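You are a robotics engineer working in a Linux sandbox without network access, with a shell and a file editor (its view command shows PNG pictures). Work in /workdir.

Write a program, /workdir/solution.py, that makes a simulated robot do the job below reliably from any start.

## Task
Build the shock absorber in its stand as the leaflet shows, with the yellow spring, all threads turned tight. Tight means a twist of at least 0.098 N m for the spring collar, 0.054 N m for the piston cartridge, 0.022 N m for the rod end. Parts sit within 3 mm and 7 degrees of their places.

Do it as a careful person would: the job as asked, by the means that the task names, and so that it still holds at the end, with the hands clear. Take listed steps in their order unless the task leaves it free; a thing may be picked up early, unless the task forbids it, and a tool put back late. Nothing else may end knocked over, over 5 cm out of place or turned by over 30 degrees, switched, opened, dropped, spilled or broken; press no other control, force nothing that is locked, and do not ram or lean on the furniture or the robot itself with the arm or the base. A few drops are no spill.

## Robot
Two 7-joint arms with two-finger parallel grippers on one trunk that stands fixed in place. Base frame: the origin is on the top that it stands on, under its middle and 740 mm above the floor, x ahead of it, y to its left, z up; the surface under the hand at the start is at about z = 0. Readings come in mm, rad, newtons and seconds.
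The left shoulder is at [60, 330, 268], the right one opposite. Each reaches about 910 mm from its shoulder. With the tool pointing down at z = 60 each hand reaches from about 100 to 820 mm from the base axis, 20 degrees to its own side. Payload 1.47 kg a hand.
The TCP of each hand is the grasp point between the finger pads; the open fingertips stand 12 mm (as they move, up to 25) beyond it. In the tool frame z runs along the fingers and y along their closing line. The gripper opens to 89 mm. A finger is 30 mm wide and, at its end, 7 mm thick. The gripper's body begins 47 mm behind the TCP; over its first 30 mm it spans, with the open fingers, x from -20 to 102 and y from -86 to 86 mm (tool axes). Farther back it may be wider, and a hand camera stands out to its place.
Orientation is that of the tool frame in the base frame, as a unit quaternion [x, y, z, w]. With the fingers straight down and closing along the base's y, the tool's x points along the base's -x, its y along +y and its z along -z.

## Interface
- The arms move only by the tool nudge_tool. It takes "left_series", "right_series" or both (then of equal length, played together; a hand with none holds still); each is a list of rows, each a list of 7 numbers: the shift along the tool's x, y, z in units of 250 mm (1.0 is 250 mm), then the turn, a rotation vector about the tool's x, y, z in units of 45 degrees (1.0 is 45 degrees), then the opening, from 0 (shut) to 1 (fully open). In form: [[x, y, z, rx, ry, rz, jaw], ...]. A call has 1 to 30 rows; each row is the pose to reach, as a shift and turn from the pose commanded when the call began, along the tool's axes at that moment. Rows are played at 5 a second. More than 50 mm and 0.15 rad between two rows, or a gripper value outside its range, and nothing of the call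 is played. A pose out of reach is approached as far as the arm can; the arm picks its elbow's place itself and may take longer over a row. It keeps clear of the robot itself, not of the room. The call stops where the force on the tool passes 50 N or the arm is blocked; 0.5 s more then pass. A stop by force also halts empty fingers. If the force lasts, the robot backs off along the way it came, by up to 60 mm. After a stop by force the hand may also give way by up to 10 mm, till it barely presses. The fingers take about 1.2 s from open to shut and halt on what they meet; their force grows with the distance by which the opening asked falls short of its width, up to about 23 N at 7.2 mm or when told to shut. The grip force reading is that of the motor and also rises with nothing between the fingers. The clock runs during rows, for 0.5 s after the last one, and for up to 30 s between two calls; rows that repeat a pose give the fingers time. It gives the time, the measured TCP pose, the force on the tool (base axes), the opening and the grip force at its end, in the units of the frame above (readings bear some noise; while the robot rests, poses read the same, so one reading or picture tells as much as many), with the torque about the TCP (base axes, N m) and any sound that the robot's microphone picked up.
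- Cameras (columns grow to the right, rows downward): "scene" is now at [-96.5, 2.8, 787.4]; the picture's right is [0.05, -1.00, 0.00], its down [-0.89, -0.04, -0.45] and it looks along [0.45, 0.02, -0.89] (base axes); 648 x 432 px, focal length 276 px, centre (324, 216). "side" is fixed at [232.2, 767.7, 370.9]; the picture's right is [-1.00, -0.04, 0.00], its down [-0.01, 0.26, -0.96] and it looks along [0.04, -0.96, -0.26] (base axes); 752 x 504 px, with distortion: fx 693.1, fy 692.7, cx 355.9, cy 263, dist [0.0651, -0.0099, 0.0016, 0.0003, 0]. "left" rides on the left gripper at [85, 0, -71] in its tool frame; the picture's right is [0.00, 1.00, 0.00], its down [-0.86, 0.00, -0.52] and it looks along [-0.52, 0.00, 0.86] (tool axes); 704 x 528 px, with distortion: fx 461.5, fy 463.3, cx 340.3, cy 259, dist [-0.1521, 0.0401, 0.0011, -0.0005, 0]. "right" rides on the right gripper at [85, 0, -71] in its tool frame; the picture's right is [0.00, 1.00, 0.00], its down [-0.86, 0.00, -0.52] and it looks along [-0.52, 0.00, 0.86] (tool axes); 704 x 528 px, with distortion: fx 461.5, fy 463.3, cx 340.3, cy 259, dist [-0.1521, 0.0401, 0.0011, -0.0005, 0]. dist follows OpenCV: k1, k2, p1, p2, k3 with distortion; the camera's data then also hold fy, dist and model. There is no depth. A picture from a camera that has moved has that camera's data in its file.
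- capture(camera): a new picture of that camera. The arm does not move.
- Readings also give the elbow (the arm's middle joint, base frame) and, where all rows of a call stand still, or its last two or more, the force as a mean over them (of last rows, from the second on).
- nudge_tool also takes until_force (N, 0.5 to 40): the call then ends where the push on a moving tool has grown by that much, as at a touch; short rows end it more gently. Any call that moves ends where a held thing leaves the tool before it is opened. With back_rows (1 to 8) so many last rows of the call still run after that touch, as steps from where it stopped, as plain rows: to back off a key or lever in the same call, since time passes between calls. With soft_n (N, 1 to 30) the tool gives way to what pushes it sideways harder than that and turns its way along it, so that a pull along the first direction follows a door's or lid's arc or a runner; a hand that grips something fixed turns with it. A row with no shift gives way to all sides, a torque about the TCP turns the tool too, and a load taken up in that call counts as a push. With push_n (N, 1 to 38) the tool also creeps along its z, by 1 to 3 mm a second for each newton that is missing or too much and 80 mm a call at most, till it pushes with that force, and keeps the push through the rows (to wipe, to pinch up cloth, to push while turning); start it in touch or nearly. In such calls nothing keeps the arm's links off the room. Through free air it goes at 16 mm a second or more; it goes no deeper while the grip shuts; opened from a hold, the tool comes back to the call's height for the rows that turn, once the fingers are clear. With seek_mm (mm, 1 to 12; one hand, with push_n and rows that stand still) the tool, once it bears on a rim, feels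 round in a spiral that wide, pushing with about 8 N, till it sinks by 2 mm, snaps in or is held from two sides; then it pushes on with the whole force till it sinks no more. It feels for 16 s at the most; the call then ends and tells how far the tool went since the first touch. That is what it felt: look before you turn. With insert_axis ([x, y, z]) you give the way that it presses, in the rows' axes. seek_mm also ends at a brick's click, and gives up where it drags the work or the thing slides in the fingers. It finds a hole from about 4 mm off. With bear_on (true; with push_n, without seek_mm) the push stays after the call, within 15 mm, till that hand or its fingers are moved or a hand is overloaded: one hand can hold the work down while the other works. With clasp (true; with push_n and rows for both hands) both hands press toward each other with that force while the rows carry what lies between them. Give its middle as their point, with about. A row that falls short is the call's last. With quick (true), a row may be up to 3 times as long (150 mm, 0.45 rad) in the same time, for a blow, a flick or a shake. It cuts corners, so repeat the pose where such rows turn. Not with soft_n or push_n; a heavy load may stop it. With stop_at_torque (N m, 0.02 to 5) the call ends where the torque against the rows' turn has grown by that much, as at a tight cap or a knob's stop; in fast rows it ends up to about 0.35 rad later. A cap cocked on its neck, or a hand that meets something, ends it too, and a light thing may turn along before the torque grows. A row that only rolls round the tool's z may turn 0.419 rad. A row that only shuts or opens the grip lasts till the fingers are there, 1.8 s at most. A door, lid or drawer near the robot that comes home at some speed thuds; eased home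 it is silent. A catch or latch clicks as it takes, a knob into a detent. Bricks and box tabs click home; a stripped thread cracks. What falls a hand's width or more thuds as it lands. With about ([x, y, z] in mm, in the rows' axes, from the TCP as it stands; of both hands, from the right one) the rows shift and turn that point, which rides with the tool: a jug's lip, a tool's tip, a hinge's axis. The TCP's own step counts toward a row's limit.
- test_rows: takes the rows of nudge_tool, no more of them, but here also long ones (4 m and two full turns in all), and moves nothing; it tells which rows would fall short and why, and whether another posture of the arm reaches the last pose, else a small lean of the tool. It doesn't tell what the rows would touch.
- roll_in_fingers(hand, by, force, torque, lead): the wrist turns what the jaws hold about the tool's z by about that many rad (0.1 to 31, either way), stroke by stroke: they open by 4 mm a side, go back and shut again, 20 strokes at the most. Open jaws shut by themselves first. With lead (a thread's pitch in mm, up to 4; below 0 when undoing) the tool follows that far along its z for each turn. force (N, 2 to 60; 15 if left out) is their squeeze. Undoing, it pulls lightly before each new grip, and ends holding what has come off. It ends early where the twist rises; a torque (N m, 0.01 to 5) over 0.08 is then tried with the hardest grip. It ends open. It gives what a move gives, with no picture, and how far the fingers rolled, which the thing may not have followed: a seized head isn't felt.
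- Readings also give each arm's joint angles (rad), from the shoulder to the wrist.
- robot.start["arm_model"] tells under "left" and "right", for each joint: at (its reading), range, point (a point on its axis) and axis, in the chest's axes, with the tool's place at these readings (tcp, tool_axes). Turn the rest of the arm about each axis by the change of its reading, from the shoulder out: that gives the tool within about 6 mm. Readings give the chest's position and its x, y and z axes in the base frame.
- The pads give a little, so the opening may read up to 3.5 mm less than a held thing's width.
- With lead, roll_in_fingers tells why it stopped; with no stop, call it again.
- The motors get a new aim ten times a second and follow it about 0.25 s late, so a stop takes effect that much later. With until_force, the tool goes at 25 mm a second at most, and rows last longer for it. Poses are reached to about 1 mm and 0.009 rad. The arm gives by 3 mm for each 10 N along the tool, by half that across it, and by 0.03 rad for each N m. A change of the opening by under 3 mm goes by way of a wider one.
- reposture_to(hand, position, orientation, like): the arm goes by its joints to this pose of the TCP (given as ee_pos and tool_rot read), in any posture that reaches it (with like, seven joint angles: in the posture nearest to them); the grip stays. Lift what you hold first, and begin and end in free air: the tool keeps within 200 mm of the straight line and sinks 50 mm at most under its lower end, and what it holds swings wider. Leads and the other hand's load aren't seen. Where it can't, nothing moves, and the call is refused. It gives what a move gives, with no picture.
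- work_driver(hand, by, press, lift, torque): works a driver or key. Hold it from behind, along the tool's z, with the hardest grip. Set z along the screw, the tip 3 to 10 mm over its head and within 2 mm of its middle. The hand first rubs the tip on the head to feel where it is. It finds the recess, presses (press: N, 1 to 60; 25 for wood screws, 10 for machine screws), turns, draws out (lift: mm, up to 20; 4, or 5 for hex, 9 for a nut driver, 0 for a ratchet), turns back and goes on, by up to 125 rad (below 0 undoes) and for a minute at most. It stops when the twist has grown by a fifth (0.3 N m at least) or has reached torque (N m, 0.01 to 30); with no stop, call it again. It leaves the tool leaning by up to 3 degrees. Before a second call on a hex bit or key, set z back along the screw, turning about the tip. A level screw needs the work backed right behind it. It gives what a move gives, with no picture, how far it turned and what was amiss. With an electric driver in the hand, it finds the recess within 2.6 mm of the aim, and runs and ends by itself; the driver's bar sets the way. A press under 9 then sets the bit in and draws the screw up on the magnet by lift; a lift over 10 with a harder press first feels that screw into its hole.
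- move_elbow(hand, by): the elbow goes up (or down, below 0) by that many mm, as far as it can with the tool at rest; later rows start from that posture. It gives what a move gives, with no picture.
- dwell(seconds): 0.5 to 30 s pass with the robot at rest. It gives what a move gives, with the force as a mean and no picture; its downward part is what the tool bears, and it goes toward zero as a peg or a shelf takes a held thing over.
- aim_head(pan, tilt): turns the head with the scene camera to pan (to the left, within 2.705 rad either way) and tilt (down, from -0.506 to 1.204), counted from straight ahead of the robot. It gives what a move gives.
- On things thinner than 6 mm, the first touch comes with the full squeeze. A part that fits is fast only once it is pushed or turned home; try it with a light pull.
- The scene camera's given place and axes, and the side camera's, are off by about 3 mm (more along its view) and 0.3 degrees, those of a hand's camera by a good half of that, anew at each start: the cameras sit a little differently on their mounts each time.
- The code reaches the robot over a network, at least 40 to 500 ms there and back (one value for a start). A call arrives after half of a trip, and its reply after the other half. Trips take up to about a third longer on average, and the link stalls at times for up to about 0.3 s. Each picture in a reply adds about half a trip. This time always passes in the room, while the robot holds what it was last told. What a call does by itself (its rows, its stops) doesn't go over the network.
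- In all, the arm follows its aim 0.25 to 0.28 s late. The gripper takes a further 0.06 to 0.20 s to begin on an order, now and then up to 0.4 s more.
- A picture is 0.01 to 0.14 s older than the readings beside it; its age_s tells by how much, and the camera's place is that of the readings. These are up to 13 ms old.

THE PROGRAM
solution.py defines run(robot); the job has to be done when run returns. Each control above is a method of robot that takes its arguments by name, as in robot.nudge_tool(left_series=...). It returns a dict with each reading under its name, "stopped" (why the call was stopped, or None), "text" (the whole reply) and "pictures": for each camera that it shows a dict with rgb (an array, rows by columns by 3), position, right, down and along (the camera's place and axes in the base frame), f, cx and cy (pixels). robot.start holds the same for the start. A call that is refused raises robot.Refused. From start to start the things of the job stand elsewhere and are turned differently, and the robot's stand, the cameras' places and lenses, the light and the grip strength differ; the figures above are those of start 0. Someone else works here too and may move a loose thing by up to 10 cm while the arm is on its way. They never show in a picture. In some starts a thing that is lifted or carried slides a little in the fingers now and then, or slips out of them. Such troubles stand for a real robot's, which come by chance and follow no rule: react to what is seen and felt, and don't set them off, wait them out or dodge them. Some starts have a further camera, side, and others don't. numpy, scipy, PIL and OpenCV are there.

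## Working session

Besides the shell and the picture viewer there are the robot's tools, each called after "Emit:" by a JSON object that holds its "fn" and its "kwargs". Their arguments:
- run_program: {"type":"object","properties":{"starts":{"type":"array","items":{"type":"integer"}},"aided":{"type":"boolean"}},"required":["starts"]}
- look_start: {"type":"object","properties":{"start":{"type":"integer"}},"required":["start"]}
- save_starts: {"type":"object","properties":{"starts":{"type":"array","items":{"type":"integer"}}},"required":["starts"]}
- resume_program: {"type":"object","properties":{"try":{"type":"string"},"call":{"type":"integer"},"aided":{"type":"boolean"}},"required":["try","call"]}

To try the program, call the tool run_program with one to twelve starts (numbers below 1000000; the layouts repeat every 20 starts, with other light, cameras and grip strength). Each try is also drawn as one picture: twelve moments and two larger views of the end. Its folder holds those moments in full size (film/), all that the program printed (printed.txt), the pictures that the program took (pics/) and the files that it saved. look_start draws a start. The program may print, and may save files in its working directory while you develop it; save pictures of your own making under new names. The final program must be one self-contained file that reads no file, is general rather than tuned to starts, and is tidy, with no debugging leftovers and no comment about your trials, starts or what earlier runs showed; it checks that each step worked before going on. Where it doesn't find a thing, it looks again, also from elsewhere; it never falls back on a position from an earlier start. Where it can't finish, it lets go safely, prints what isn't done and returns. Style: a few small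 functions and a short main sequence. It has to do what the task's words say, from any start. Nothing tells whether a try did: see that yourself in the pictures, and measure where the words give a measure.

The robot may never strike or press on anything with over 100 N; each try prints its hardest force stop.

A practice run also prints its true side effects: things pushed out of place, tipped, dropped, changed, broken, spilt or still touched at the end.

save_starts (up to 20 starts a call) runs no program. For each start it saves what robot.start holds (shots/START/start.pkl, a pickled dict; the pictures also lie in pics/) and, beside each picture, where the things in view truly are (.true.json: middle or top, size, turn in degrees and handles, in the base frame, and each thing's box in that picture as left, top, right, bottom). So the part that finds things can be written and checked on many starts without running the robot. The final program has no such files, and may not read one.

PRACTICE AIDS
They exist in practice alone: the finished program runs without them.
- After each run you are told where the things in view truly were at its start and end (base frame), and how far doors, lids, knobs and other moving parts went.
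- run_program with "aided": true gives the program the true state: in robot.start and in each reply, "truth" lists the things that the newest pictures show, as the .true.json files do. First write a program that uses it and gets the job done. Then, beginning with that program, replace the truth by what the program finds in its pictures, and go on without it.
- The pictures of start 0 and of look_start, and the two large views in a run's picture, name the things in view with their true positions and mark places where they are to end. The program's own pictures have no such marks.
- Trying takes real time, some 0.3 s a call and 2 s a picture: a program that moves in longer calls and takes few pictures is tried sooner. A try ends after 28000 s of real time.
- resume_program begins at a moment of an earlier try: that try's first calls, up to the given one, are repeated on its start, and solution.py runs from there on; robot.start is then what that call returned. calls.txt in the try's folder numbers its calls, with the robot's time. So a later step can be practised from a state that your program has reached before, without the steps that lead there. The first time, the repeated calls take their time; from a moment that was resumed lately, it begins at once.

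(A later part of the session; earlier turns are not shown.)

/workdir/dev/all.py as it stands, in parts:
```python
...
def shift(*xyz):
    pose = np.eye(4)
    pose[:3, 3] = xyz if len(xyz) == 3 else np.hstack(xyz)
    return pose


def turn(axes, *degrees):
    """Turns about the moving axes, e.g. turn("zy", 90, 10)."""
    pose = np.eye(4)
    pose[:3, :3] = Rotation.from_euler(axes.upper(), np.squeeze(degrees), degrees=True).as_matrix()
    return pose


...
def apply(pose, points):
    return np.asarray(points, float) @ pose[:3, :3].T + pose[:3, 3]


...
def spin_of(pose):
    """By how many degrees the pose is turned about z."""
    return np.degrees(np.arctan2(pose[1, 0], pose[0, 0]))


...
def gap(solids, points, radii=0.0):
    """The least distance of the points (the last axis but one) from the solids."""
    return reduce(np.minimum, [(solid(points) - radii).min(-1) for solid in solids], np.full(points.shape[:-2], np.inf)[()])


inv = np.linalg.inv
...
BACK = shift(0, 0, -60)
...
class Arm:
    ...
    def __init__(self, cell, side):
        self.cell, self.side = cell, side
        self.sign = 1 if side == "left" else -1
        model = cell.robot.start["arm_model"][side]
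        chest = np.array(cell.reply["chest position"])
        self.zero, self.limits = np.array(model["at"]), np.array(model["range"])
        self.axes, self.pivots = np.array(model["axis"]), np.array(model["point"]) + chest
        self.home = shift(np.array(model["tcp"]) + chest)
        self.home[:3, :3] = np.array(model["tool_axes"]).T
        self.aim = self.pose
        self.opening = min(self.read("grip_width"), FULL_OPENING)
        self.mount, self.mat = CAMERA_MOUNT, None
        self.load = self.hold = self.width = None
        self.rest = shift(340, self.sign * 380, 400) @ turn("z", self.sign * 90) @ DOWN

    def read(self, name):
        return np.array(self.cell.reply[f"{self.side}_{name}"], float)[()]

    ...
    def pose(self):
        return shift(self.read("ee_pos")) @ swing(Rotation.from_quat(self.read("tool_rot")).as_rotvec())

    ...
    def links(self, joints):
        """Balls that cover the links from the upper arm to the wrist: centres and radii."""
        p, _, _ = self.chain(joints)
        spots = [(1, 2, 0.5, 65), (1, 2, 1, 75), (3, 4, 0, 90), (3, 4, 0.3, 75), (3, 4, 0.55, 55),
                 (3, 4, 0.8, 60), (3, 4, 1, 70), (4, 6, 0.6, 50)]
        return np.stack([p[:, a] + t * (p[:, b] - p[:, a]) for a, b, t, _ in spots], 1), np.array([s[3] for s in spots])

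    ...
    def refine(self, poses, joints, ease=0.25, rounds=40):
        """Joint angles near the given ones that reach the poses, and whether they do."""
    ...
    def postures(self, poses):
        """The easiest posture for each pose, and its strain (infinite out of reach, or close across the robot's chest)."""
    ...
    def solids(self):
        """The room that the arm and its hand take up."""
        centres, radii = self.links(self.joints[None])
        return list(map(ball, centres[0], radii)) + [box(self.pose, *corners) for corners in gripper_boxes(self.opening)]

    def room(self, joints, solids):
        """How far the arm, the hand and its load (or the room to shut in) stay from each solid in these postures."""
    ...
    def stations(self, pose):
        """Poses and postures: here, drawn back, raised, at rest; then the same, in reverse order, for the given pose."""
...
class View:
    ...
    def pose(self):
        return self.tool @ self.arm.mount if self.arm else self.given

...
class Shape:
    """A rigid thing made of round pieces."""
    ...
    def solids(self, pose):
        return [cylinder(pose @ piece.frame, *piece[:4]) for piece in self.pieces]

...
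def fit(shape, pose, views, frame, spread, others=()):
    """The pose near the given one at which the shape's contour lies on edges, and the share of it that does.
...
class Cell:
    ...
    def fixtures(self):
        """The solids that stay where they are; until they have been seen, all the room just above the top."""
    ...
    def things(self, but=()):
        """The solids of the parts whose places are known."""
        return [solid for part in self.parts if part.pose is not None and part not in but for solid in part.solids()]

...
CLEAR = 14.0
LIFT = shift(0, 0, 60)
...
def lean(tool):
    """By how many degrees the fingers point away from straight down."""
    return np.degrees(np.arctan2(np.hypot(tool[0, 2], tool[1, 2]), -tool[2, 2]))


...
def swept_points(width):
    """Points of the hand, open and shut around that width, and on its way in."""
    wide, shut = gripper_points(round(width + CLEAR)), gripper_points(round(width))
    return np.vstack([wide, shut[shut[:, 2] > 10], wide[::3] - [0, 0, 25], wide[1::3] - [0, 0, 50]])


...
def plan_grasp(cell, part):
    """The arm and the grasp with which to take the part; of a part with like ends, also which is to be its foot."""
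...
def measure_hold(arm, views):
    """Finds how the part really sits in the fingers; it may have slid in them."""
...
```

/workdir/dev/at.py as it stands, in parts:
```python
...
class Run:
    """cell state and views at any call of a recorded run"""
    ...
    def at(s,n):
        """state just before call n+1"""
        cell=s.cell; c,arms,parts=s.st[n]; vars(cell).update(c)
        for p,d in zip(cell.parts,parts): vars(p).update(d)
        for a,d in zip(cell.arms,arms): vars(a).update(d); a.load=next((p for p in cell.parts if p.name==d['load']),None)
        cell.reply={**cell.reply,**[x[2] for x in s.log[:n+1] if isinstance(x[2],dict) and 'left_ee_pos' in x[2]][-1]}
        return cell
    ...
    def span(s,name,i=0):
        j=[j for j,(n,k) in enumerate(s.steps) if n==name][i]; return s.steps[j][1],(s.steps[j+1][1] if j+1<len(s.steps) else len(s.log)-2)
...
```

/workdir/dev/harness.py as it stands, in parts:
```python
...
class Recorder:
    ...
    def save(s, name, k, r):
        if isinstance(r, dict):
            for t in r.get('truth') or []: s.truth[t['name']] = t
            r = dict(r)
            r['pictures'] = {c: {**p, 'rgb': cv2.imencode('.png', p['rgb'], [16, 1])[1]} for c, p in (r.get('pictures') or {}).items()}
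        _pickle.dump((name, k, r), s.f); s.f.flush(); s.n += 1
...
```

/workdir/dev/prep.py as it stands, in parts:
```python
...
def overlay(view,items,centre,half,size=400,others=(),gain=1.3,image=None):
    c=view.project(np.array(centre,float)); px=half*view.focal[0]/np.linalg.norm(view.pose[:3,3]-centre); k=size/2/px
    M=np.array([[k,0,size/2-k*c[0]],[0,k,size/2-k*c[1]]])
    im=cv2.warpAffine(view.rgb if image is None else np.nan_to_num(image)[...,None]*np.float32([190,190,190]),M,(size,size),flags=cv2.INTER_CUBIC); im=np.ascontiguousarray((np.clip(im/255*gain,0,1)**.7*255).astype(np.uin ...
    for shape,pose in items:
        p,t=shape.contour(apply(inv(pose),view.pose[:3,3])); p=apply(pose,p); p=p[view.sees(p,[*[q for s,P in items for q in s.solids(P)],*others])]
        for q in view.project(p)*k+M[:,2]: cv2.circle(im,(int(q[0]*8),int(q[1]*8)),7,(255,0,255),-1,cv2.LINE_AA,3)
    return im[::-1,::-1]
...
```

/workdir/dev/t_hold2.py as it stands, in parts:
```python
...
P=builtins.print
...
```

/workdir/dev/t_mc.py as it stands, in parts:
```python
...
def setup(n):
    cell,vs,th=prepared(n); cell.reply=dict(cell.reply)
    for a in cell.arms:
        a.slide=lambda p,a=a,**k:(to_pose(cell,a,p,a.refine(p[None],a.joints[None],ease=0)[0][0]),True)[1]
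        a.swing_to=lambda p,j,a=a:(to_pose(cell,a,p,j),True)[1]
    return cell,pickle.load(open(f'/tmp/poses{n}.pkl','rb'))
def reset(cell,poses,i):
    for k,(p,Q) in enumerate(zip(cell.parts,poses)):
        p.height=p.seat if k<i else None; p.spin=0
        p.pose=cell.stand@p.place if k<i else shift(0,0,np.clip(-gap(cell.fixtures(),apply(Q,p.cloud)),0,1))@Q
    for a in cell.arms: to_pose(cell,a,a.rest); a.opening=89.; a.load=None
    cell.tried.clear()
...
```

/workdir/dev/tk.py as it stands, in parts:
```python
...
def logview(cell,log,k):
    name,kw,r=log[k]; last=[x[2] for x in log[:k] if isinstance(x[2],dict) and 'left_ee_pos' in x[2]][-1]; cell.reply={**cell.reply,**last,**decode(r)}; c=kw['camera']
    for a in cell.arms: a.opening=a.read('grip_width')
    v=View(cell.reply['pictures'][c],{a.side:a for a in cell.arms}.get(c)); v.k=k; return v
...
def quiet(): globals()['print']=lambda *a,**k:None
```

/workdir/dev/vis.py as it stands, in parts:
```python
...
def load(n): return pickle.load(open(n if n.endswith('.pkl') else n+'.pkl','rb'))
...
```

```bash
cd /workdir/dev && cat > t_bad.py <<'E'
from t_mc import *
bad=pickle.load(open('/tmp/mcbad0.pkl','rb'))+pickle.load(open('/tmp/mcbad10.pkl','rb'))
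if __name__=='__main__':
  for k in map(int,sys.argv[1:]):
    n,i,Q,m=bad[k]; cell,poses=setup(n); reset(cell,poses,i); part=cell.parts[i]; part.pose=Q; P(k,n,part.name,Q[:3,3],m)
    try: arm,g=plan_grasp(cell,part)
    except Trouble as e: P(e); continue
    tool=part.pose@g.tool; P(arm.side,'lean',lean(tool),'z',tool[:3,2],'x',tool[:3,0]); arm.opening=g.width+CLEAR
    st=arm.stations(tool@BACK); S=cell.solids(arm); J=np.array([j for _,j in st]); R=arm.room(J,S)
    for (p,j),r in zip(st,R.T): P(p[:3,3].round(),j,round(r.min()),r.argmin(),len(S))
    for a in range(len(J)):
        P([f'{r.min():.0f}/{r.argmin()}' for b in range(a+1,len(J)) for r in [arm.room(np.linspace(J[a],J[b],40),S).min(1)]])
E
OMP_NUM_THREADS=1 timeout 500 python t_bad.py 2 5 6 8 9 12 13
```

```text
2 2 spring cup [ 162.11 -317.49   -0.4 ] ['noroute', 'ok']
left lean 14.999999672348451 z [-0.21  0.15 -0.97] x [ 0.78 -0.57 -0.26]
[340. 380. 400.] [-0.12 -0.61 -0.04  2.09 -0.02  1.66 -1.72] 175 5 52
[340. 380. 460.] [-0.12 -0.53 -0.04  1.86 -0.02  1.82 -1.72] 182 5 52
[340. 380. 430.] [-0.12 -0.58 -0.04  1.98 -0.02  1.74 -1.72] 178 5 52
[340. 380. 400.] [-0.12 -0.61 -0.04  2.09 -0.02  1.66 -1.72] 175 5 52
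[340. 380. 400.] [-0.12 -0.61 -0.04  2.09 -0.02  1.66  0.69] 175 5 52
[ 179. -330.   87.] [1.33 1.23 0.   0.5  0.16 1.62 0.69] 22 52 52
['175/5', '175/5', '175/5', '175/5', '-25/50']
['178/5', '175/5', '175/5', '-29/50']
['175/5', '175/5', '-27/50']
['175/5', '-25/50']
['-25/50']
[]
5 4 bump stop [ 236.14 -348.86   19.  ] ['noroute', 'noroute', 'noroute', 'noroute']
left lean 1.218546850962995e-07 z [ 0. -0. -1.] x [ 0.21 -0.98  0.  ]
[340. 380. 400.] [-0.12 -0.61 -0.04  2.09 -0.02  1.66 -1.72] 175 5 52
[340. 380. 460.] [-0.12 -0.54 -0.04  1.86 -0.02  1.82 -1.72] 182 5 52
[340. 380. 430.] [-0.12 -0.58 -0.04  1.98 -0.02  1.74 -1.72] 178 5 52
[340. 380. 400.] [-0.12 -0.61 -0.04  2.09 -0.02  1.66 -1.72] 175 5 52
[340. 380. 400.] [-0.12 -0.61 -0.04  2.09 -0.02  1.66 -0.05] 175 5 52
[ 236. -349.  155.] [ 1.32  1.    0.    0.74 -0.    1.4  -0.05] 28 40 52
[ 236. -349.   95.] [ 1.32  1.01  0.    0.89 -0.    1.24 -0.05] 44 40 52
['175/5', '175/5', '175/5', '175/5', '-26/50', '-4/50']
['178/5', '175/5', '175/5', '-28/50', '-9/50']
['175/5', '175/5', '-27/50', '-6/50']
['175/5', '-26/50', '-4/50']
['-26/50', '-4/50']
['28/40']
[]
6 4 bump stop [ 259.65 -344.09   19.  ] ['noroute', 'noroute', 'noroute', 'noroute']
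left lean 1.218546850962995e-07 z [ 0. -0. -1.] x [ 0.21 -0.98  0.  ]
[340. 380. 400.] [-0.12 -0.61 -0.04  2.09 -0.02  1.66 -1.72] 175 5 52
[340. 380. 460.] [-0.12 -0.54 -0.04  1.86 -0.02  1.82 -1.72] 182 5 52
[340. 380. 430.] [-0.12 -0.58 -0.04  1.98 -0.02  1.74 -1.72] 178 5 52
[340. 380. 400.] [-0.12 -0.61 -0.04  2.09 -0.02  1.66 -1.72] 175 5 52
[340. 380. 400.] [-0.12 -0.61 -0.04  2.09 -0.02  1.66 -0.08] 175 5 52
[ 260. -344.  155.] [ 1.28  1.02  0.    0.71 -0.    1.42 -0.08] 17 40 52
[ 260. -344.   95.] [ 1.28  1.02  0.    0.87 -0.    1.25 -0.08] 36 40 52
['175/5', '175/5', '175/5', '175/5', '-30/50', '-0/50']
['178/5', '175/5', '175/5', '-31/50', '-5/50']
['175/5', '175/5', '-30/50', '-3/50']
['175/5', '-30/50', '-0/50']
['-30/50', '-0/50']
['17/40']
[]
8 7 spring cup [68.23 28.58 -0.4 ] ['noroute', 'noroute', 'noroute', 'noroute']
left lean 59.99999960331646 z [-0.81 -0.32 -0.5 ] x [-0.47 -0.18  0.87]
[340. 380. 400.] [-0.12 -0.61 -0.04  2.09 -0.02  1.66 -1.72] 175 5 52
[340. 380. 460.] [-0.12 -0.54 -0.04  1.86 -0.02  1.82 -1.72] 182 5 52
[340. 380. 430.] [-0.12 -0.58 -0.04  1.98 -0.02  1.74 -1.72] 178 5 52
[340. 380. 400.] [-0.12 -0.61 -0.04  2.09 -0.02  1.66 -1.72] 175 5 52
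[340. 380. 400.] [-0.12 -0.61 -0.04  2.09 -0.02  1.66 -2.83] 175 5 52
[130.  53. 260.] [ 0.65 -0.35 -0.02  2.52  0.82  1.67 -2.37] 108 5 52
[178.  71.  88.] [ 0.52  0.17  0.03  2.52  0.78  1.34 -2.77] -5 26 52
[130.  53.  58.] [ 0.66  0.21  0.04  2.6   0.94  1.22 -2.83] -4 26 52
['175/5', '175/5', '175/5', '175/5', '108/5', '-8/26', '-9/26']
['178/5', '175/5', '175/5', '108/5', '-7/26', '-12/26']
['175/5', '175/5', '108/5', '-8/26', '-10/26']
['175/5', '108/5', '-8/26', '-9/26']
['108/5', '-8/26', '-10/26']
['-5/26', '-7/26']
['-10/26']
[]
9 11 spring collar [  26.33 -103.98    0.25] ['noroute', 'ok']
right lean 9.166678766449676e-08 z [-0.  0. -1.] x [-0.86  0.52  0.  ]
[ 340. -380.  400.] [-0.12 -0.61 -0.04  2.09 -0.02  1.66 -1.72] 175 5 52
[ 340. -380.  460.] [-0.12 -0.54 -0.04  1.86 -0.02  1.82 -1.72] 182 5 52
[ 340. -380.  430.] [-0.12 -0.58 -0.04  1.98 -0.02  1.74 -1.72] 178 5 52
[ 340. -380.  400.] [-0.12 -0.61 -0.04  2.09 -0.02  1.66 -1.72] 175 5 52
[ 340. -380.  400.] [-0.12 -0.61 -0.04  2.09 -0.02  1.66 -0.87] 175 5 52
[  26. -104.  260.] [ 1.75 -0.91 -0.02  2.65 -0.02  1.4  -0.86] -12 5 52
[  26. -104.  147.] [ 1.74 -0.83 -0.02  2.94 -0.02  1.03 -0.86] -5 5 52
[  26. -104.   87.] [ 1.73 -0.65 -0.02  3.05 -0.02  0.75 -0.87] 13 5 52
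['175/5', '175/5', '175/5', '175/5', '-14/5', '-25/5', '-11/5']
['178/5', '175/5', '175/5', '-14/5', '-26/5', '-18/5']
['175/5', '175/5', '-14/5', '-26/5', '-15/5']
['175/5', '-14/5', '-25/5', '-11/5']
['-15/5', '-28/5', '-13/4']
['-17/5', '-23/5']
['-5/5']
[]
12 13 rod end [ 61.95 192.86   0.1 ] ['noroute', 'ok']
left lean 30.000000187123383 z [ 0.2   0.46 -0.87] x [-0.35 -0.79 -0.5 ]
[340. 380. 400.] [-0.12 -0.61 -0.04  2.09 -0.02  1.66 -1.72] 175 5 52
[340. 380. 460.] [-0.12 -0.54 -0.04  1.86 -0.02  1.82 -1.72] 182 5 52
[340. 380. 430.] [-0.12 -0.58 -0.04  1.98 -0.02  1.74 -1.72] 178 5 52
[340. 380. 400.] [-0.12 -0.61 -0.04  2.09 -0.02  1.66 -1.72] 175 5 52
[340. 380. 400.] [-0.12 -0.61 -0.04  2.09 -0.02  1.66 -0.14] 175 5 52
[ 48. 161. 260.] [ 1.79 -0.62 -0.    2.49 -0.1   1.79 -0.19] -5 5 52
[ 36. 133. 143.] [ 1.8  -0.37 -0.    2.65 -0.09  1.37 -0.14] -17 4 52
[ 48. 161.  91.] [ 1.77 -0.35  0.    2.82 -0.11  1.19 -0.14] 2 4 52
['175/5', '175/5', '175/5', '175/5', '-5/5', '-17/4', '-4/2']
['178/5', '175/5', '175/5', '-5/5', '-17/4', '-4/4']
['175/5', '175/5', '-5/5', '-17/4', '-3/4']
['175/5', '-5/5', '-17/4', '-4/2']
['-5/5', '-17/4', '-3/2']
['-30/5', '-23/5']
['-18/4']
[]
13 17 bump stop [ 39.91 200.9    0.  ] ['noroute', 'ok']
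left lean 30.000000024566813 z [ 0.23  0.44 -0.87] x [-0.4  -0.77 -0.5 ]
[340. 380. 400.] [-0.12 -0.61 -0.04  2.09 -0.02  1.66 -1.72] 175 5 52
[340. 380. 460.] [-0.12 -0.54 -0.04  1.86 -0.02  1.82 -1.72] 182 5 52
[340. 380. 430.] [-0.12 -0.58 -0.04  1.98 -0.02  1.74 -1.72] 178 5 52
[340. 380. 400.] [-0.12 -0.61 -0.04  2.09 -0.02  1.66 -1.72] 175 5 52
[340. 380. 400.] [-0.12 -0.61 -0.04  2.09 -0.02  1.66 -0.1 ] 175 5 52
[ 25. 173. 260.] [ 1.91 -0.65 -0.    2.5  -0.07  1.8  -0.14] -4 5 52
[ 11. 146. 134.] [ 1.91 -0.38  0.    2.69 -0.07  1.35 -0.1 ] -15 5 52
[ 25. 173.  82.] [ 1.89 -0.35  0.    2.85 -0.09  1.16 -0.1 ] 7 2 52
['175/5', '175/5', '175/5', '175/5', '-5/5', '-18/5', '-7/4']
['178/5', '175/5', '175/5', '-5/5', '-21/5', '-12/4']
['175/5', '175/5', '-5/5', '-19/5', '-9/4']
['175/5', '-5/5', '-18/5', '-7/4']
['-5/5', '-17/4', '-5/4']
['-29/5', '-22/5']
['-15/5']
[]
```

```bash
cd /workdir/dev && cat > t_why2.py <<'E'
from t_bad import *
from collections import Counter
for k in map(int,sys.argv[1:]):
    n,i,Q,m=bad[k]; cell,poses=setup(n); reset(cell,poses,i); part=cell.parts[i]; part.pose=Q; P(k,n,part.name,Q[:3,3],Q[:3,2],m)
    solids=cell.fixtures()+cell.things(but=[part]); C=Counter(); rows=[]
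    for kind,ways in enumerate(part.grasps):
        for g in ways:
            tool=part.pose@g.tool
            if lean(tool)>=66: continue
            pts=apply(tool,swept_points(g.width)); gs=[gap([s],pts) for s in solids+cell.shoulders]
            if min(gs)<.5: C['hand',int(np.argmin(gs))]+=1; continue
            rows.append(tool)
    rows=np.array(rows).reshape(-1,4,4)
    for arm in cell.arms if len(rows) else []:
        before,strain=arm.postures(rows@BACK)
        j0,r0=arm.refine(rows,before,ease=0,rounds=10); j1,r1=arm.refine(LIFT@rows,before,ease=0,rounds=10)
        for t,b,s,a,c,x,y in zip(rows,before,strain,j0,j1,r0,r1):
            lg=[gap([q],*arm.links(np.vstack([a,c,b]))).min() for q in solids]; s2=max(s,arm.strain(a)[0])
            C[arm.side,'unreach' if np.isinf(s) else f'strain{min(s2,6):.0f}' if s2>2.5 else 'reach0' if not x else 'reachlift' if not y else f'link{np.argmin(lg)}' if min(lg)<18 else 'ok']+=1
    P(len(solids),C)
E
OMP_NUM_THREADS=1 timeout 500 python t_why2.py 1 4 7 8
```

```text
1 1 rod end [ 345.4  -338.83    9.1 ] [-0.  0.  1.] ['nograsp']
29 Counter({('hand', 13): 832, ('hand', 0): 185, ('hand', 6): 45, ('hand', 31): 25, ('hand', 9): 7})
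4 3 rod end [129.25 264.     7.45] [ 0.13  0.98 -0.14] ['nograsp']
29 Counter({('hand', 29): 397, ('hand', 0): 183, ('hand', 30): 31, ('hand', 6): 4, ('left', 'unreach'): 1, ('right', 'link3'): 1})
7 5 spring collar [ 124.22 -254.53    0.25] [ 0. -0.  1.] ['nograsp']
30 Counter({('hand', 32): 3873, ('hand', 0): 1807, ('hand', 25): 723, ('hand', 7): 50, ('hand', 13): 18, ('hand', 3): 6, ('hand', 11): 3})
8 7 spring cup [68.23 28.58 -0.4 ] [-0.  0.  1.] ['noroute', 'noroute', 'noroute', 'noroute']
29 Counter({('hand', 2): 2109, ('hand', 0): 1659, ('hand', 1): 1402, ('hand', 3): 628, ('hand', 5): 536, ('hand', 4): 67, ('hand', 7): 38, ('hand', 26): 34, ('left', 'ok'): 5, ('right', 'link26'): 3, ('hand', 6): 2, ('right', 'ok'): 2})
```

```bash
cd /workdir/dev && export OMP_NUM_THREADS=1 && (timeout 550 python t_plan2.py 0 1 2 3 4 5 6 7 8 9 > /tmp/p0.txt 2>&1 & timeout 550 python t_plan2.py 10 11 13 14 15 16 17 18 19 > /tmp/p1.txt 2>&1; wait); cat /tmp/p0.txt /tmp/p1.txt | tr -s ' '
```

```text
 0 l p180 l0 x0 z14 HO >w18 z80 l90,90|l p0 l0 x0 z22 |r p0 l0 x0 z14 |r p0 l0 x-6 z21 |l p0 l0 x-0 z14 |r p15 l23 x0 z22 |l p0 l0 x0 z18 
 1 r p180 l0 x0 z14 HO >w18 z80 l90,90|l p0 l0 x0 z22 |r p0 l0 x-0 z14 |l p0 l0 x0 z22 |r p90 l6 x52 z18 HO >w26 z79 l47,47|r p30 l22 x0 z22 |r p0 l0 x-0 z21 
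 2 r p180 l0 x0 z14 HO >w18 z80 l90,90|l p0 l0 x0 z22 |l p0 l0 x-0 z14 |r p0 l0 x-0 z21 |r p0 l0 x0 z14 |l p0 l0 x0 z21 |r p0 l0 x-6 z18 
 3 l p180 l0 x-0 z14 HO >w18 z80 l90,90|l p15 l26 x0 z22 |l p0 l0 x-0 z14 |r p60 l32 x11 z22 |r p0 l0 x0 z14 |r p15 l15 x0 z22 |l p60 l38 x11 z24 
 4 r p180 l0 x0 z14 HO >w18 z80 l90,90|r p0 l0 x0 z22 |r p0 l0 x0 z14 |r p0 l0 x-0 z21 |l p0 l0 x0 z14 |l p0 l0 x-0 z18 |l p105 l2 x6 z22 HO NOHO
 5 r p180 l0 x0 z14 HO >w18 z80 l90,90|l p0 l0 x-0 z21 |r p0 l0 x0 z14 |l p0 l0 x0 z22 |l p15 l15 x0 z14 |r p0 l0 x0 z18 |l p0 l0 x0 z18 
 6 l p180 l0 x0 z14 HO >w18 z80 l90,90|l p0 l0 x-0 z21 |l p0 l0 x-0 z14 |l p0 l0 x-0 z21 |r p0 l0 x-0 z14 |r p15 l2 x-0 z18 |l p0 l0 x0 z14 
 7 l p180 l0 x0 z14 HO >w18 z80 l90,90|l p0 l0 x0 z22 |r p0 l0 x-0 z14 |l p0 l0 x-0 z21 |r p0 l0 x0 z14 |r p0 l0 x-6 z21 |l p0 l0 x0 z14 
 8 l p180 l0 x-0 z14 HO >w18 z80 l90,90|l p15 l24 x0 z22 |r p0 l0 x0 z14 |l p0 l0 x11 z21 |r p60 l31 x-0 z21 |r p0 l0 x-0 z18 |l p0 l0 x0 z14 
 9 r p180 l0 x0 z14 HO >w18 z80 l90,90|l p0 l27 x0 z22 |l p0 l0 x0 z14 |r p0 l0 x-0 z21 |l p0 l0 x0 z14 |r p0 l0 x11 z18 |l p0 l0 x0 z18 
10 l p180 l0 x0 z14 HO >w18 z80 l90,90|r p0 l0 x0 z22 |r p0 l0 x-0 z14 |r p0 l0 x0 z21 |l p90 l6 x52 z18 HO >w26 z79 l47,47|r p15 l23 x0 z22 |l p105 l7 x-6 z22 HO NOHO
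11 l p180 l0 x0 z14 HO >w18 z80 l90,90|r p15 l15 x11 z22 |l p15 l15 x-6 z14 |l p0 l0 x-0 z21 |r p60 l31 x0 z22 |r p0 l0 x0 z18 |l p0 l0 x0 z18 
13 l p180 l0 x0 z14 HO >w18 z80 l90,90|r p15 l10 x-11 z22 |l p0 l0 x0 z14 |r p0 l0 x11 z21 |l p0 l0 x-0 z14 |l p0 l0 x-0 z21 |l p0 l0 x6 z14 
14 l p180 l0 x0 z14 HO >w18 z80 l90,90|r p0 l0 x0 z22 |l p0 l0 x0 z14 |l p0 l0 x-0 z21 |r p0 l0 x0 z14 |r p15 l15 x0 z22 |r p90 l7 x0 z24 HO NOHO
15 l p180 l0 x0 z14 HO >w18 z80 l90,90|l p0 l0 x0 z22 |r p0 l0 x0 z14 |r p0 l0 x-0 z21 |r p0 l0 x0 z14 |r p15 l22 x0 z22 |l p0 l0 x0 z14 
16 l p180 l0 x0 z14 HO >w18 z80 l90,90|r p0 l28 x-6 z21 |r p0 l0 x0 z14 |r p15 l15 x11 z22 |r p15 l15 x0 z14 |r p0 l0 x-0 z21 |l p0 l12 x0 z18 
17 r p180 l0 x0 z14 HO >w18 z80 l90,90|r p0 l0 x0 z22 |l p0 l0 x0 z14 |l p30 l30 x11 z22 |r p30 l30 x0 z14 |l p15 l19 x0 z21 |l p0 l0 x0 z18 
18 r p180 l0 x0 z14 HO >w18 z80 l90,90|l p0 l0 x0 z22 |r p0 l0 x0 z14 |l p0 l0 x-0 z21 |r p0 l0 x0 z14 |r p0 l0 x-0 z18 |l p0 l0 x0 z14 
19 l p180 l0 x0 z14 HO >w18 z80 l90,90|r p0 l0 x0 z22 |r p0 l0 x0 z14 |l p0 l35 x11 z21 |r p15 l15 x0 z14 |l p0 l0 x0 z21 |r p0 l0 x0 z18 
```

```bash
cd /workdir/dev && cat t_eye.py t_hold.py | head -60; grep -H -B0 -m1 '===== straighten' ../runs/030_*/out.txt | cut -c1-100; for s in 44 45 50 53 57; do awk '/===== rod end/{f=1} f' ../runs/030_start$s/out.txt | grep -i '=====\|hold\|approach\|above' | cut -c1-150; echo; done
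```

```text
from at import *
import builtins; P=builtins.print
class Eye(Shape):
    def solids(s,pose): return super().solids(pose)+[box(pose,(-3.5,-5.9,6.6+2.8),(3.5,5.9,15.5))]
    def contour(s,eye):
        pts,tg=super().contour(eye); keep=(pts[:,2]<6.7)|(np.hypot(pts[:,1],pts[:,2]-6.6)<4)
        return joined([(pts[keep],tg[keep])]+[line((x,y,6.6),(x,y,15.5)) for x in(-3.35,3.35) for y in(-6,6)]+[line((x,-6,15.4),(x,6,15.4)) for x in(-3.4,3.4)]*BASE+[line((-3.35,y,15.4),(3.35,y,15.4)) for y in(-6.05,6.05)]*BASE)
BASE=1
fr=shift(0,0,6.6)@turn('y',90)
models={'disc':Shape([Piece(6,-3.35,3.35,0,fr)]),'hole':Shape([Piece(6,-3.35,3.35,2.5,fr)]),'full':Eye([Piece(6,-3.35,3.35,2.5,fr)])}
def scan(model,body,pose,views,others):
    others=others+Shape(body.pieces[1:]).solids(pose); out=[]
    for spin in range(0,180,15):
        p,s=fit(model,pose@turn('z',spin),views,pose,[.25,.25,.25,0,0,6],others); d=inv(pose)@p
        out.append((s,(np.degrees(np.arctan2(d[1,0],d[0,0]))+90)%180-90))
    return out
def report(out,true):
    e=lambda a:(a-true+90)%180-90
    s,a=max(out); rival=max([t for t in out if abs(e(t[1]))>12]); good=max([t for t in out if abs(e(t[1]))<=12],default=(0,0))
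    return f"{e(a):6.1f} {good[0]:.2f}/{rival[0]:.2f}"
for run in sorted(glob.glob('../runs/025_*')+glob.glob('../runs/030_*'))[int(sys.argv[1])::2]:
    name=run.split('/')[-1]; R=Run(name); lo,hi=R.span('shock body'); body=R.cell.parts[0]
    caps=[k for k in R.caps if lo<k<hi]
    closed=[int(l[1:].split(']')[0]) for l in R.out if '] closed' in l][0]; above=[int(l[1:].split(']')[0]) for l in R.out if '] above' in l][0]
    ks=[k for k in caps if k<closed][-4:-1]; n=[k for k in caps if k<closed][-1]
    cell=R.at(n-1); pose=body.pose.copy(); others=cell.fixtures()+cell.things(but=[body]); vs=R.views(ks[0],ks[-1])
    d=inv(pose)@turn('x',180); true=np.degrees(np.arctan2(d[1,0],d[0,0]))
    line_=f"{name} was {(-true+90)%180-90:5.1f} table "+' | '.join(report(scan(m,body,pose,vs,others),true) for m in models.values())
    ks=[k for k in caps if k<above][-3:]
    cell=R.at(above); a=[a for a in cell.arms if a.load][0]; hold=a.hold.copy(); cell=R.at(ks[-1]); pose=a.pose@hold; vs=R.views(ks[0],ks[-1])
    true2=0 if 'start45' not in name else -true
    P(line_,'  hand',' | '.join(report(scan(m,body,pose,vs,others),true2) for m in models.values()),flush=True)
from t_hold2 import *
R=Run(sys.argv[1]); k=int(sys.argv[2])   # k = last capture of the line-up
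ks=next(ks for ks in lineups(R) if ks[-1]==k)
cell=R.at(k); vs=[logview(cell,R.log,j) for j in ks]; cell=R.at(k); arm=next(a for a in cell.arms if a.load); part=arm.load
before=part.pose.copy(); o=cell.fixtures()+cell.things([part])
near=fit(part,before,vs,arm.pose@shift(0,0,12),[1.5,.5,1.5,.7,2,0],o)[0]
measure_hold(arm,vs); after=part.pose
c=apply(before,part.cloud[part.cloud[:,2]<14]).mean(0)
save('m.png',[overlay(v,it,c,16,380,o) for it in ([],[(part,near)],[(part,after)]) for v in vs],len(vs))
../runs/030_start40/out.txt:===== straighten 473 1147.2 -0.5649398187251783 -1.0
--
../runs/030_start41/out.txt:===== straighten 594 1545.0 -0.3940340962365714 1.0
--
../runs/030_start42/out.txt:===== straighten 576 1316.0 -3.4110140287139576 1.0
--
../runs/030_start44/out.txt:===== straighten 568 1367.4 -8.320360288230725 1.0
--
../runs/030_start49/out.txt:===== straighten 508 1347.8 -2.4480028054579686 1.0
--
../runs/030_start50/out.txt:===== straighten 750 1608.3 -0.21813004499540195 -1.0
--
../runs/030_start52/out.txt:===== straighten 576 1590.3 -0.7585755738846007 1.0
--
../runs/030_start53/out.txt:===== straighten 587 1524.3 -1.0014374525713818 -1.0
--
../runs/030_start57/out.txt:===== straighten 582 1496.1 -5.364407073072572 -1.0
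--
../runs/030_start58/out.txt:===== straighten 508 1227.0 -0.46623648334262363 1.0
===== rod end 475 1037.8
approach rod end left pitch 60 lean 38 in tool [-4.59 -0.   32.7 ] 14.5 2.85
hold rod end 3 [0.51, 0.5, 0.51, 0.5] [-0.45 -0.24 -0.79] [-0.95 -0.48  0.93]
[515] above left t 1122.1 [313.7, -143.0, 162.4] F [-0.5, 0.3, -1.0] T [0.0, -0.06, 0.01] w 15.1 28.1 
===== rod end 531 1153.1
approach rod end right pitch 0 lean 4 in tool [ 0. -0. 32.] 14.5 0.0
===== straighten 568 1367.4 -8.320360288230725 1.0
approach rod end right pitch 0 lean 0 in tool [ 0.  0. 32.] 14.5 0.0
===== straighten 594 1409.9 -4.442866334438981 -1.0
approach rod end right pitch 0 lean 1 in tool [ 0. -0. 32.] 14.5 0.0


===== rod end 566 1136.3
approach rod end left pitch 105 lean 7 in tool [-23.39  -0.    19.04] 14.5 1.82
===== rod end 601 1208.0
approach rod end left pitch 90 lean 8 in tool [-5.   0.  22.4] 10.6 1.44
===== rod end 627 1256.6
approach rod end left pitch 90 lean 9 in tool [-5.   0.  22.4] 10.6 1.44
hold rod end 3 [0.45, 0.45, 0.44, 0.29] [ 0.54 -0.17 -0.56] [-0.59 -0.13 -0.71]
hold rod end 3 [0.43, 0.33, 0.42, 0.32] [ 0.72  0.   -0.07] [ 0.93  0.08 -0.59]
[723] above right t 1420.5 [289.4, -21.0, 180.6] F [-0.5, -0.2, -1.2] T [-0.01, -0.01, 0.04] w 15.1 28.0 
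===== straighten 750 1608.3 -0.21813004499540195 -1.0
approach rod end right pitch 0 lean 4 in tool [ 0.  0. 32.] 14.5 0.0

===== rod end 497 1199.0
approach rod end left pitch 0 lean 0 in tool [ 6. -0. 32.] 14.5 0.6
hold rod end 3 [0.52, 0.44, 0.52, 0.47] [ 0.82 -0.12 -0.04] [ 0.05 -0.19 -0.81]
[539] above left t 1286.9 [245.8, 14.8, 174.6] F [0.2, -0.4, -0.1] T [0.01, 0.01, -0.01] w 14.9 28.1 
===== rod end 555 1313.6
approach rod end left pitch 0 lean 4 in tool [ 0. -0. 32.] 14.5 0.0
===== straighten 587 1524.3 -1.0014374525713818 -1.0
approach rod end left pitch 0 lean 3 in tool [ 0.  0. 32.] 14.5 0.0
===== straighten 611 1570.1 0.19201889773399322 -1.0
approach rod end left pitch 0 lean 3 in tool [ 0.  0. 32.] 14.5 0.0
===== straighten 632 1611.3 -0.18982511829322166 -1.0
approach rod end left pitch 0 lean 3 in tool [ 0.  0. 32.] 14.5 0.0
===== straighten 658 1659.0 0.048846830572815636 1.0
approach rod end left pitch 0 lean 2 in tool [ 0.  0. 32.] 14.5 0.0

===== rod end 503 1217.7
approach rod end left pitch 0 lean 0 in tool [ 0.   0.  36.5] 14.5 0.18
hold rod end 3 [0.44, 0.4, 0.52, 0.36] [ 0.57 -0.84 -2.62] [-2.92 -1.24 -2.27]
[537] above left t 1275.7 [190.1, 76.5, 177.4] F [0.5, -0.5, 1.3] T [-0.02, 0.0, 0.01] w 14.8 27.8 
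===== rod end 553 1299.1
approach rod end left pitch 0 lean 4 in tool [ 0. -0. 32.] 14.5 0.0
===== straighten 582 1496.1 -5.364407073072572 -1.0
approach rod end left pitch 0 lean 0 in tool [ 0.  0. 32.] 14.5 0.0
===== straighten 603 1533.1 -1.3523803277236575 1.0
approach rod end left pitch 0 lean 2 in tool [ 0.  0. 32.] 14.5 0.0
```

```bash
cd /workdir/dev && cat t_hold2.py | head -20; cat > t_rod2.py <<'E'
from at import *
import builtins; P=builtins.print
quiet()
R=Run(sys.argv[1]); lo,hi=R.span('rod end',int(sys.argv[2]))
caps=[k for k in R.caps if lo<k<hi]; P(caps)
ims=[]
for i,k in enumerate(caps):
    cell=R.at(k); arms=[a for a in cell.arms if a.load]
    if not arms or R.log[k][1]['camera']!=arms[0].side: continue
    ks=caps[i:i+3]; vs=[logview(cell,R.log,j) for j in ks]; cell=R.at(ks[-1]); arm=next(a for a in cell.arms if a.load); part=arm.load
    measure_hold(arm,vs); pose=part.pose; others=cell.fixtures()+cell.things([part])
    eye=Shape(part.pieces[1:]); o=others+Shape(part.pieces[:1]).solids(pose)
    P(ks,arm.side,'w',arm.read('grip_width'),[(round(s,2),round(spin_of(inv(pose)@f),1)) for sp in range(-30,31,6) for f,s in [fit(eye,pose@turn('z',sp),vs,pose,[.25,.25,.25,0,0,6],o)]])
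    P('  whole',[(round(s,2),round(spin_of(inv(pose)@f),1)) for sp in range(-30,31,6) for f,s in [fit(part,pose@turn('z',sp),vs,pose@shift(0,0,18),[.5,.5,.5,1,1,6],others)]])
    ims+=[overlay(v,[(part,pose)],apply(pose,[0,0,13]),18,380,others) for v in vs]
save('m.png',ims,3)
E
OMP_NUM_THREADS=1 python t_rod2.py 030_start50 2;OMP_NUM_THREADS=1 python t_rod2.py 031_start70 1
```

```text
from at import *
import builtins
P=builtins.print
quiet()
def lineups(R):
    for i,k in enumerate(R.caps):
        a=R.st[k][1] if k in R.st and R.st[k] else None
        if a is None: continue
        holder=[x for x in a if x['load']]
        if holder and R.log[k][1]['camera']==holder[0]['side']:
            ks=[k]
            for j in R.caps[:i][::-1][:2]:
                if R.log[j][1]['camera']!=holder[0]['side'] and any(x['load'] for x in R.st[j][1]): ks.insert(0,j)
                else: break
            yield ks
if __name__=='__main__':
  for run in sys.argv[1:]:
    R=Run(run)
    for ks in lineups(R):
        cell=R.at(ks[-1]); vs=[logview(cell,R.log,k) for k in ks]; cell=R.at(ks[-1]); arm=next(a for a in cell.arms if a.load); part=arm.load
[631, 635, 638, 642, 645, 648, 651, 654, 659, 662, 665, 668, 671, 675, 678, 681, 686, 693, 696, 699, 712, 716, 720, 743, 746, 750, 764, 767, 770]
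[693, 696, 699] left w 10.7 [(0.13, -28.1), (0.17, -21.9), (0.21, -19.0), (0.24, -11.5), (0.39, -0.3), (0.44, 1.4), (0.43, 3.0), (0.36, 7.6), (0.26, 13.3), (0.14, 22.3), (0.12, 30.5)]
  whole [(0.29, -28.0), (0.33, -22.6), (0.36, -19.2), (0.37, -10.8), (0.46, -0.4), (0.47, 1.0), (0.47, 2.9), (0.45, 7.3), (0.36, 13.8), (0.29, 23.1), (0.26, 30.2)]
[712, 716, 720] right w 15.1 [(0.19, -29.6), (0.22, -21.6), (0.28, -16.2), (0.44, -7.3), (0.47, -3.2), (0.5, 1.6), (0.49, 5.4), (0.51, 7.9), (0.39, 14.5), (0.33, 21.2), (0.24, 27.4)]
  whole [(0.34, -30.0), (0.36, -22.2), (0.39, -16.8), (0.49, -7.1), (0.49, -2.9), (0.5, 1.2), (0.51, 5.7), (0.53, 8.3), (0.45, 14.2), (0.42, 21.5), (0.38, 27.3)]
[520, 524, 527, 531, 544, 547, 550, 566, 570, 574, 604, 607, 611, 627, 630, 633]
[544, 547, 550] left w 10.6 [(0.14, -28.5), (0.15, -23.8), (0.13, -19.6), (0.18, -12.4), (0.24, -3.1), (0.31, 1.2), (0.33, 6.1), (0.31, 9.8), (0.32, 18.0), (0.29, 20.0), (0.21, 26.2)]
  whole [(0.24, -28.6), (0.26, -23.3), (0.26, -19.1), (0.26, -12.4), (0.33, -4.2), (0.36, 0.5), (0.36, 6.8), (0.41, 12.6), (0.4, 16.3), (0.37, 19.3), (0.32, 25.8)]
[566, 570, 574] right w 15.9 [(0.15, -28.9), (0.16, -22.9), (0.16, -17.7), (0.2, -11.5), (0.26, -3.4), (0.29, 3.1), (0.48, 9.8), (0.51, 11.3), (0.48, 12.2), (0.29, 21.8), (0.25, 26.6)]
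  whole [(0.36, -28.9), (0.37, -23.1), (0.37, -18.2), (0.41, -11.5), (0.42, -4.5), (0.44, 2.9), (0.54, 10.2), (0.56, 11.5), (0.56, 12.1), (0.44, 20.6), (0.42, 27.8)]
```

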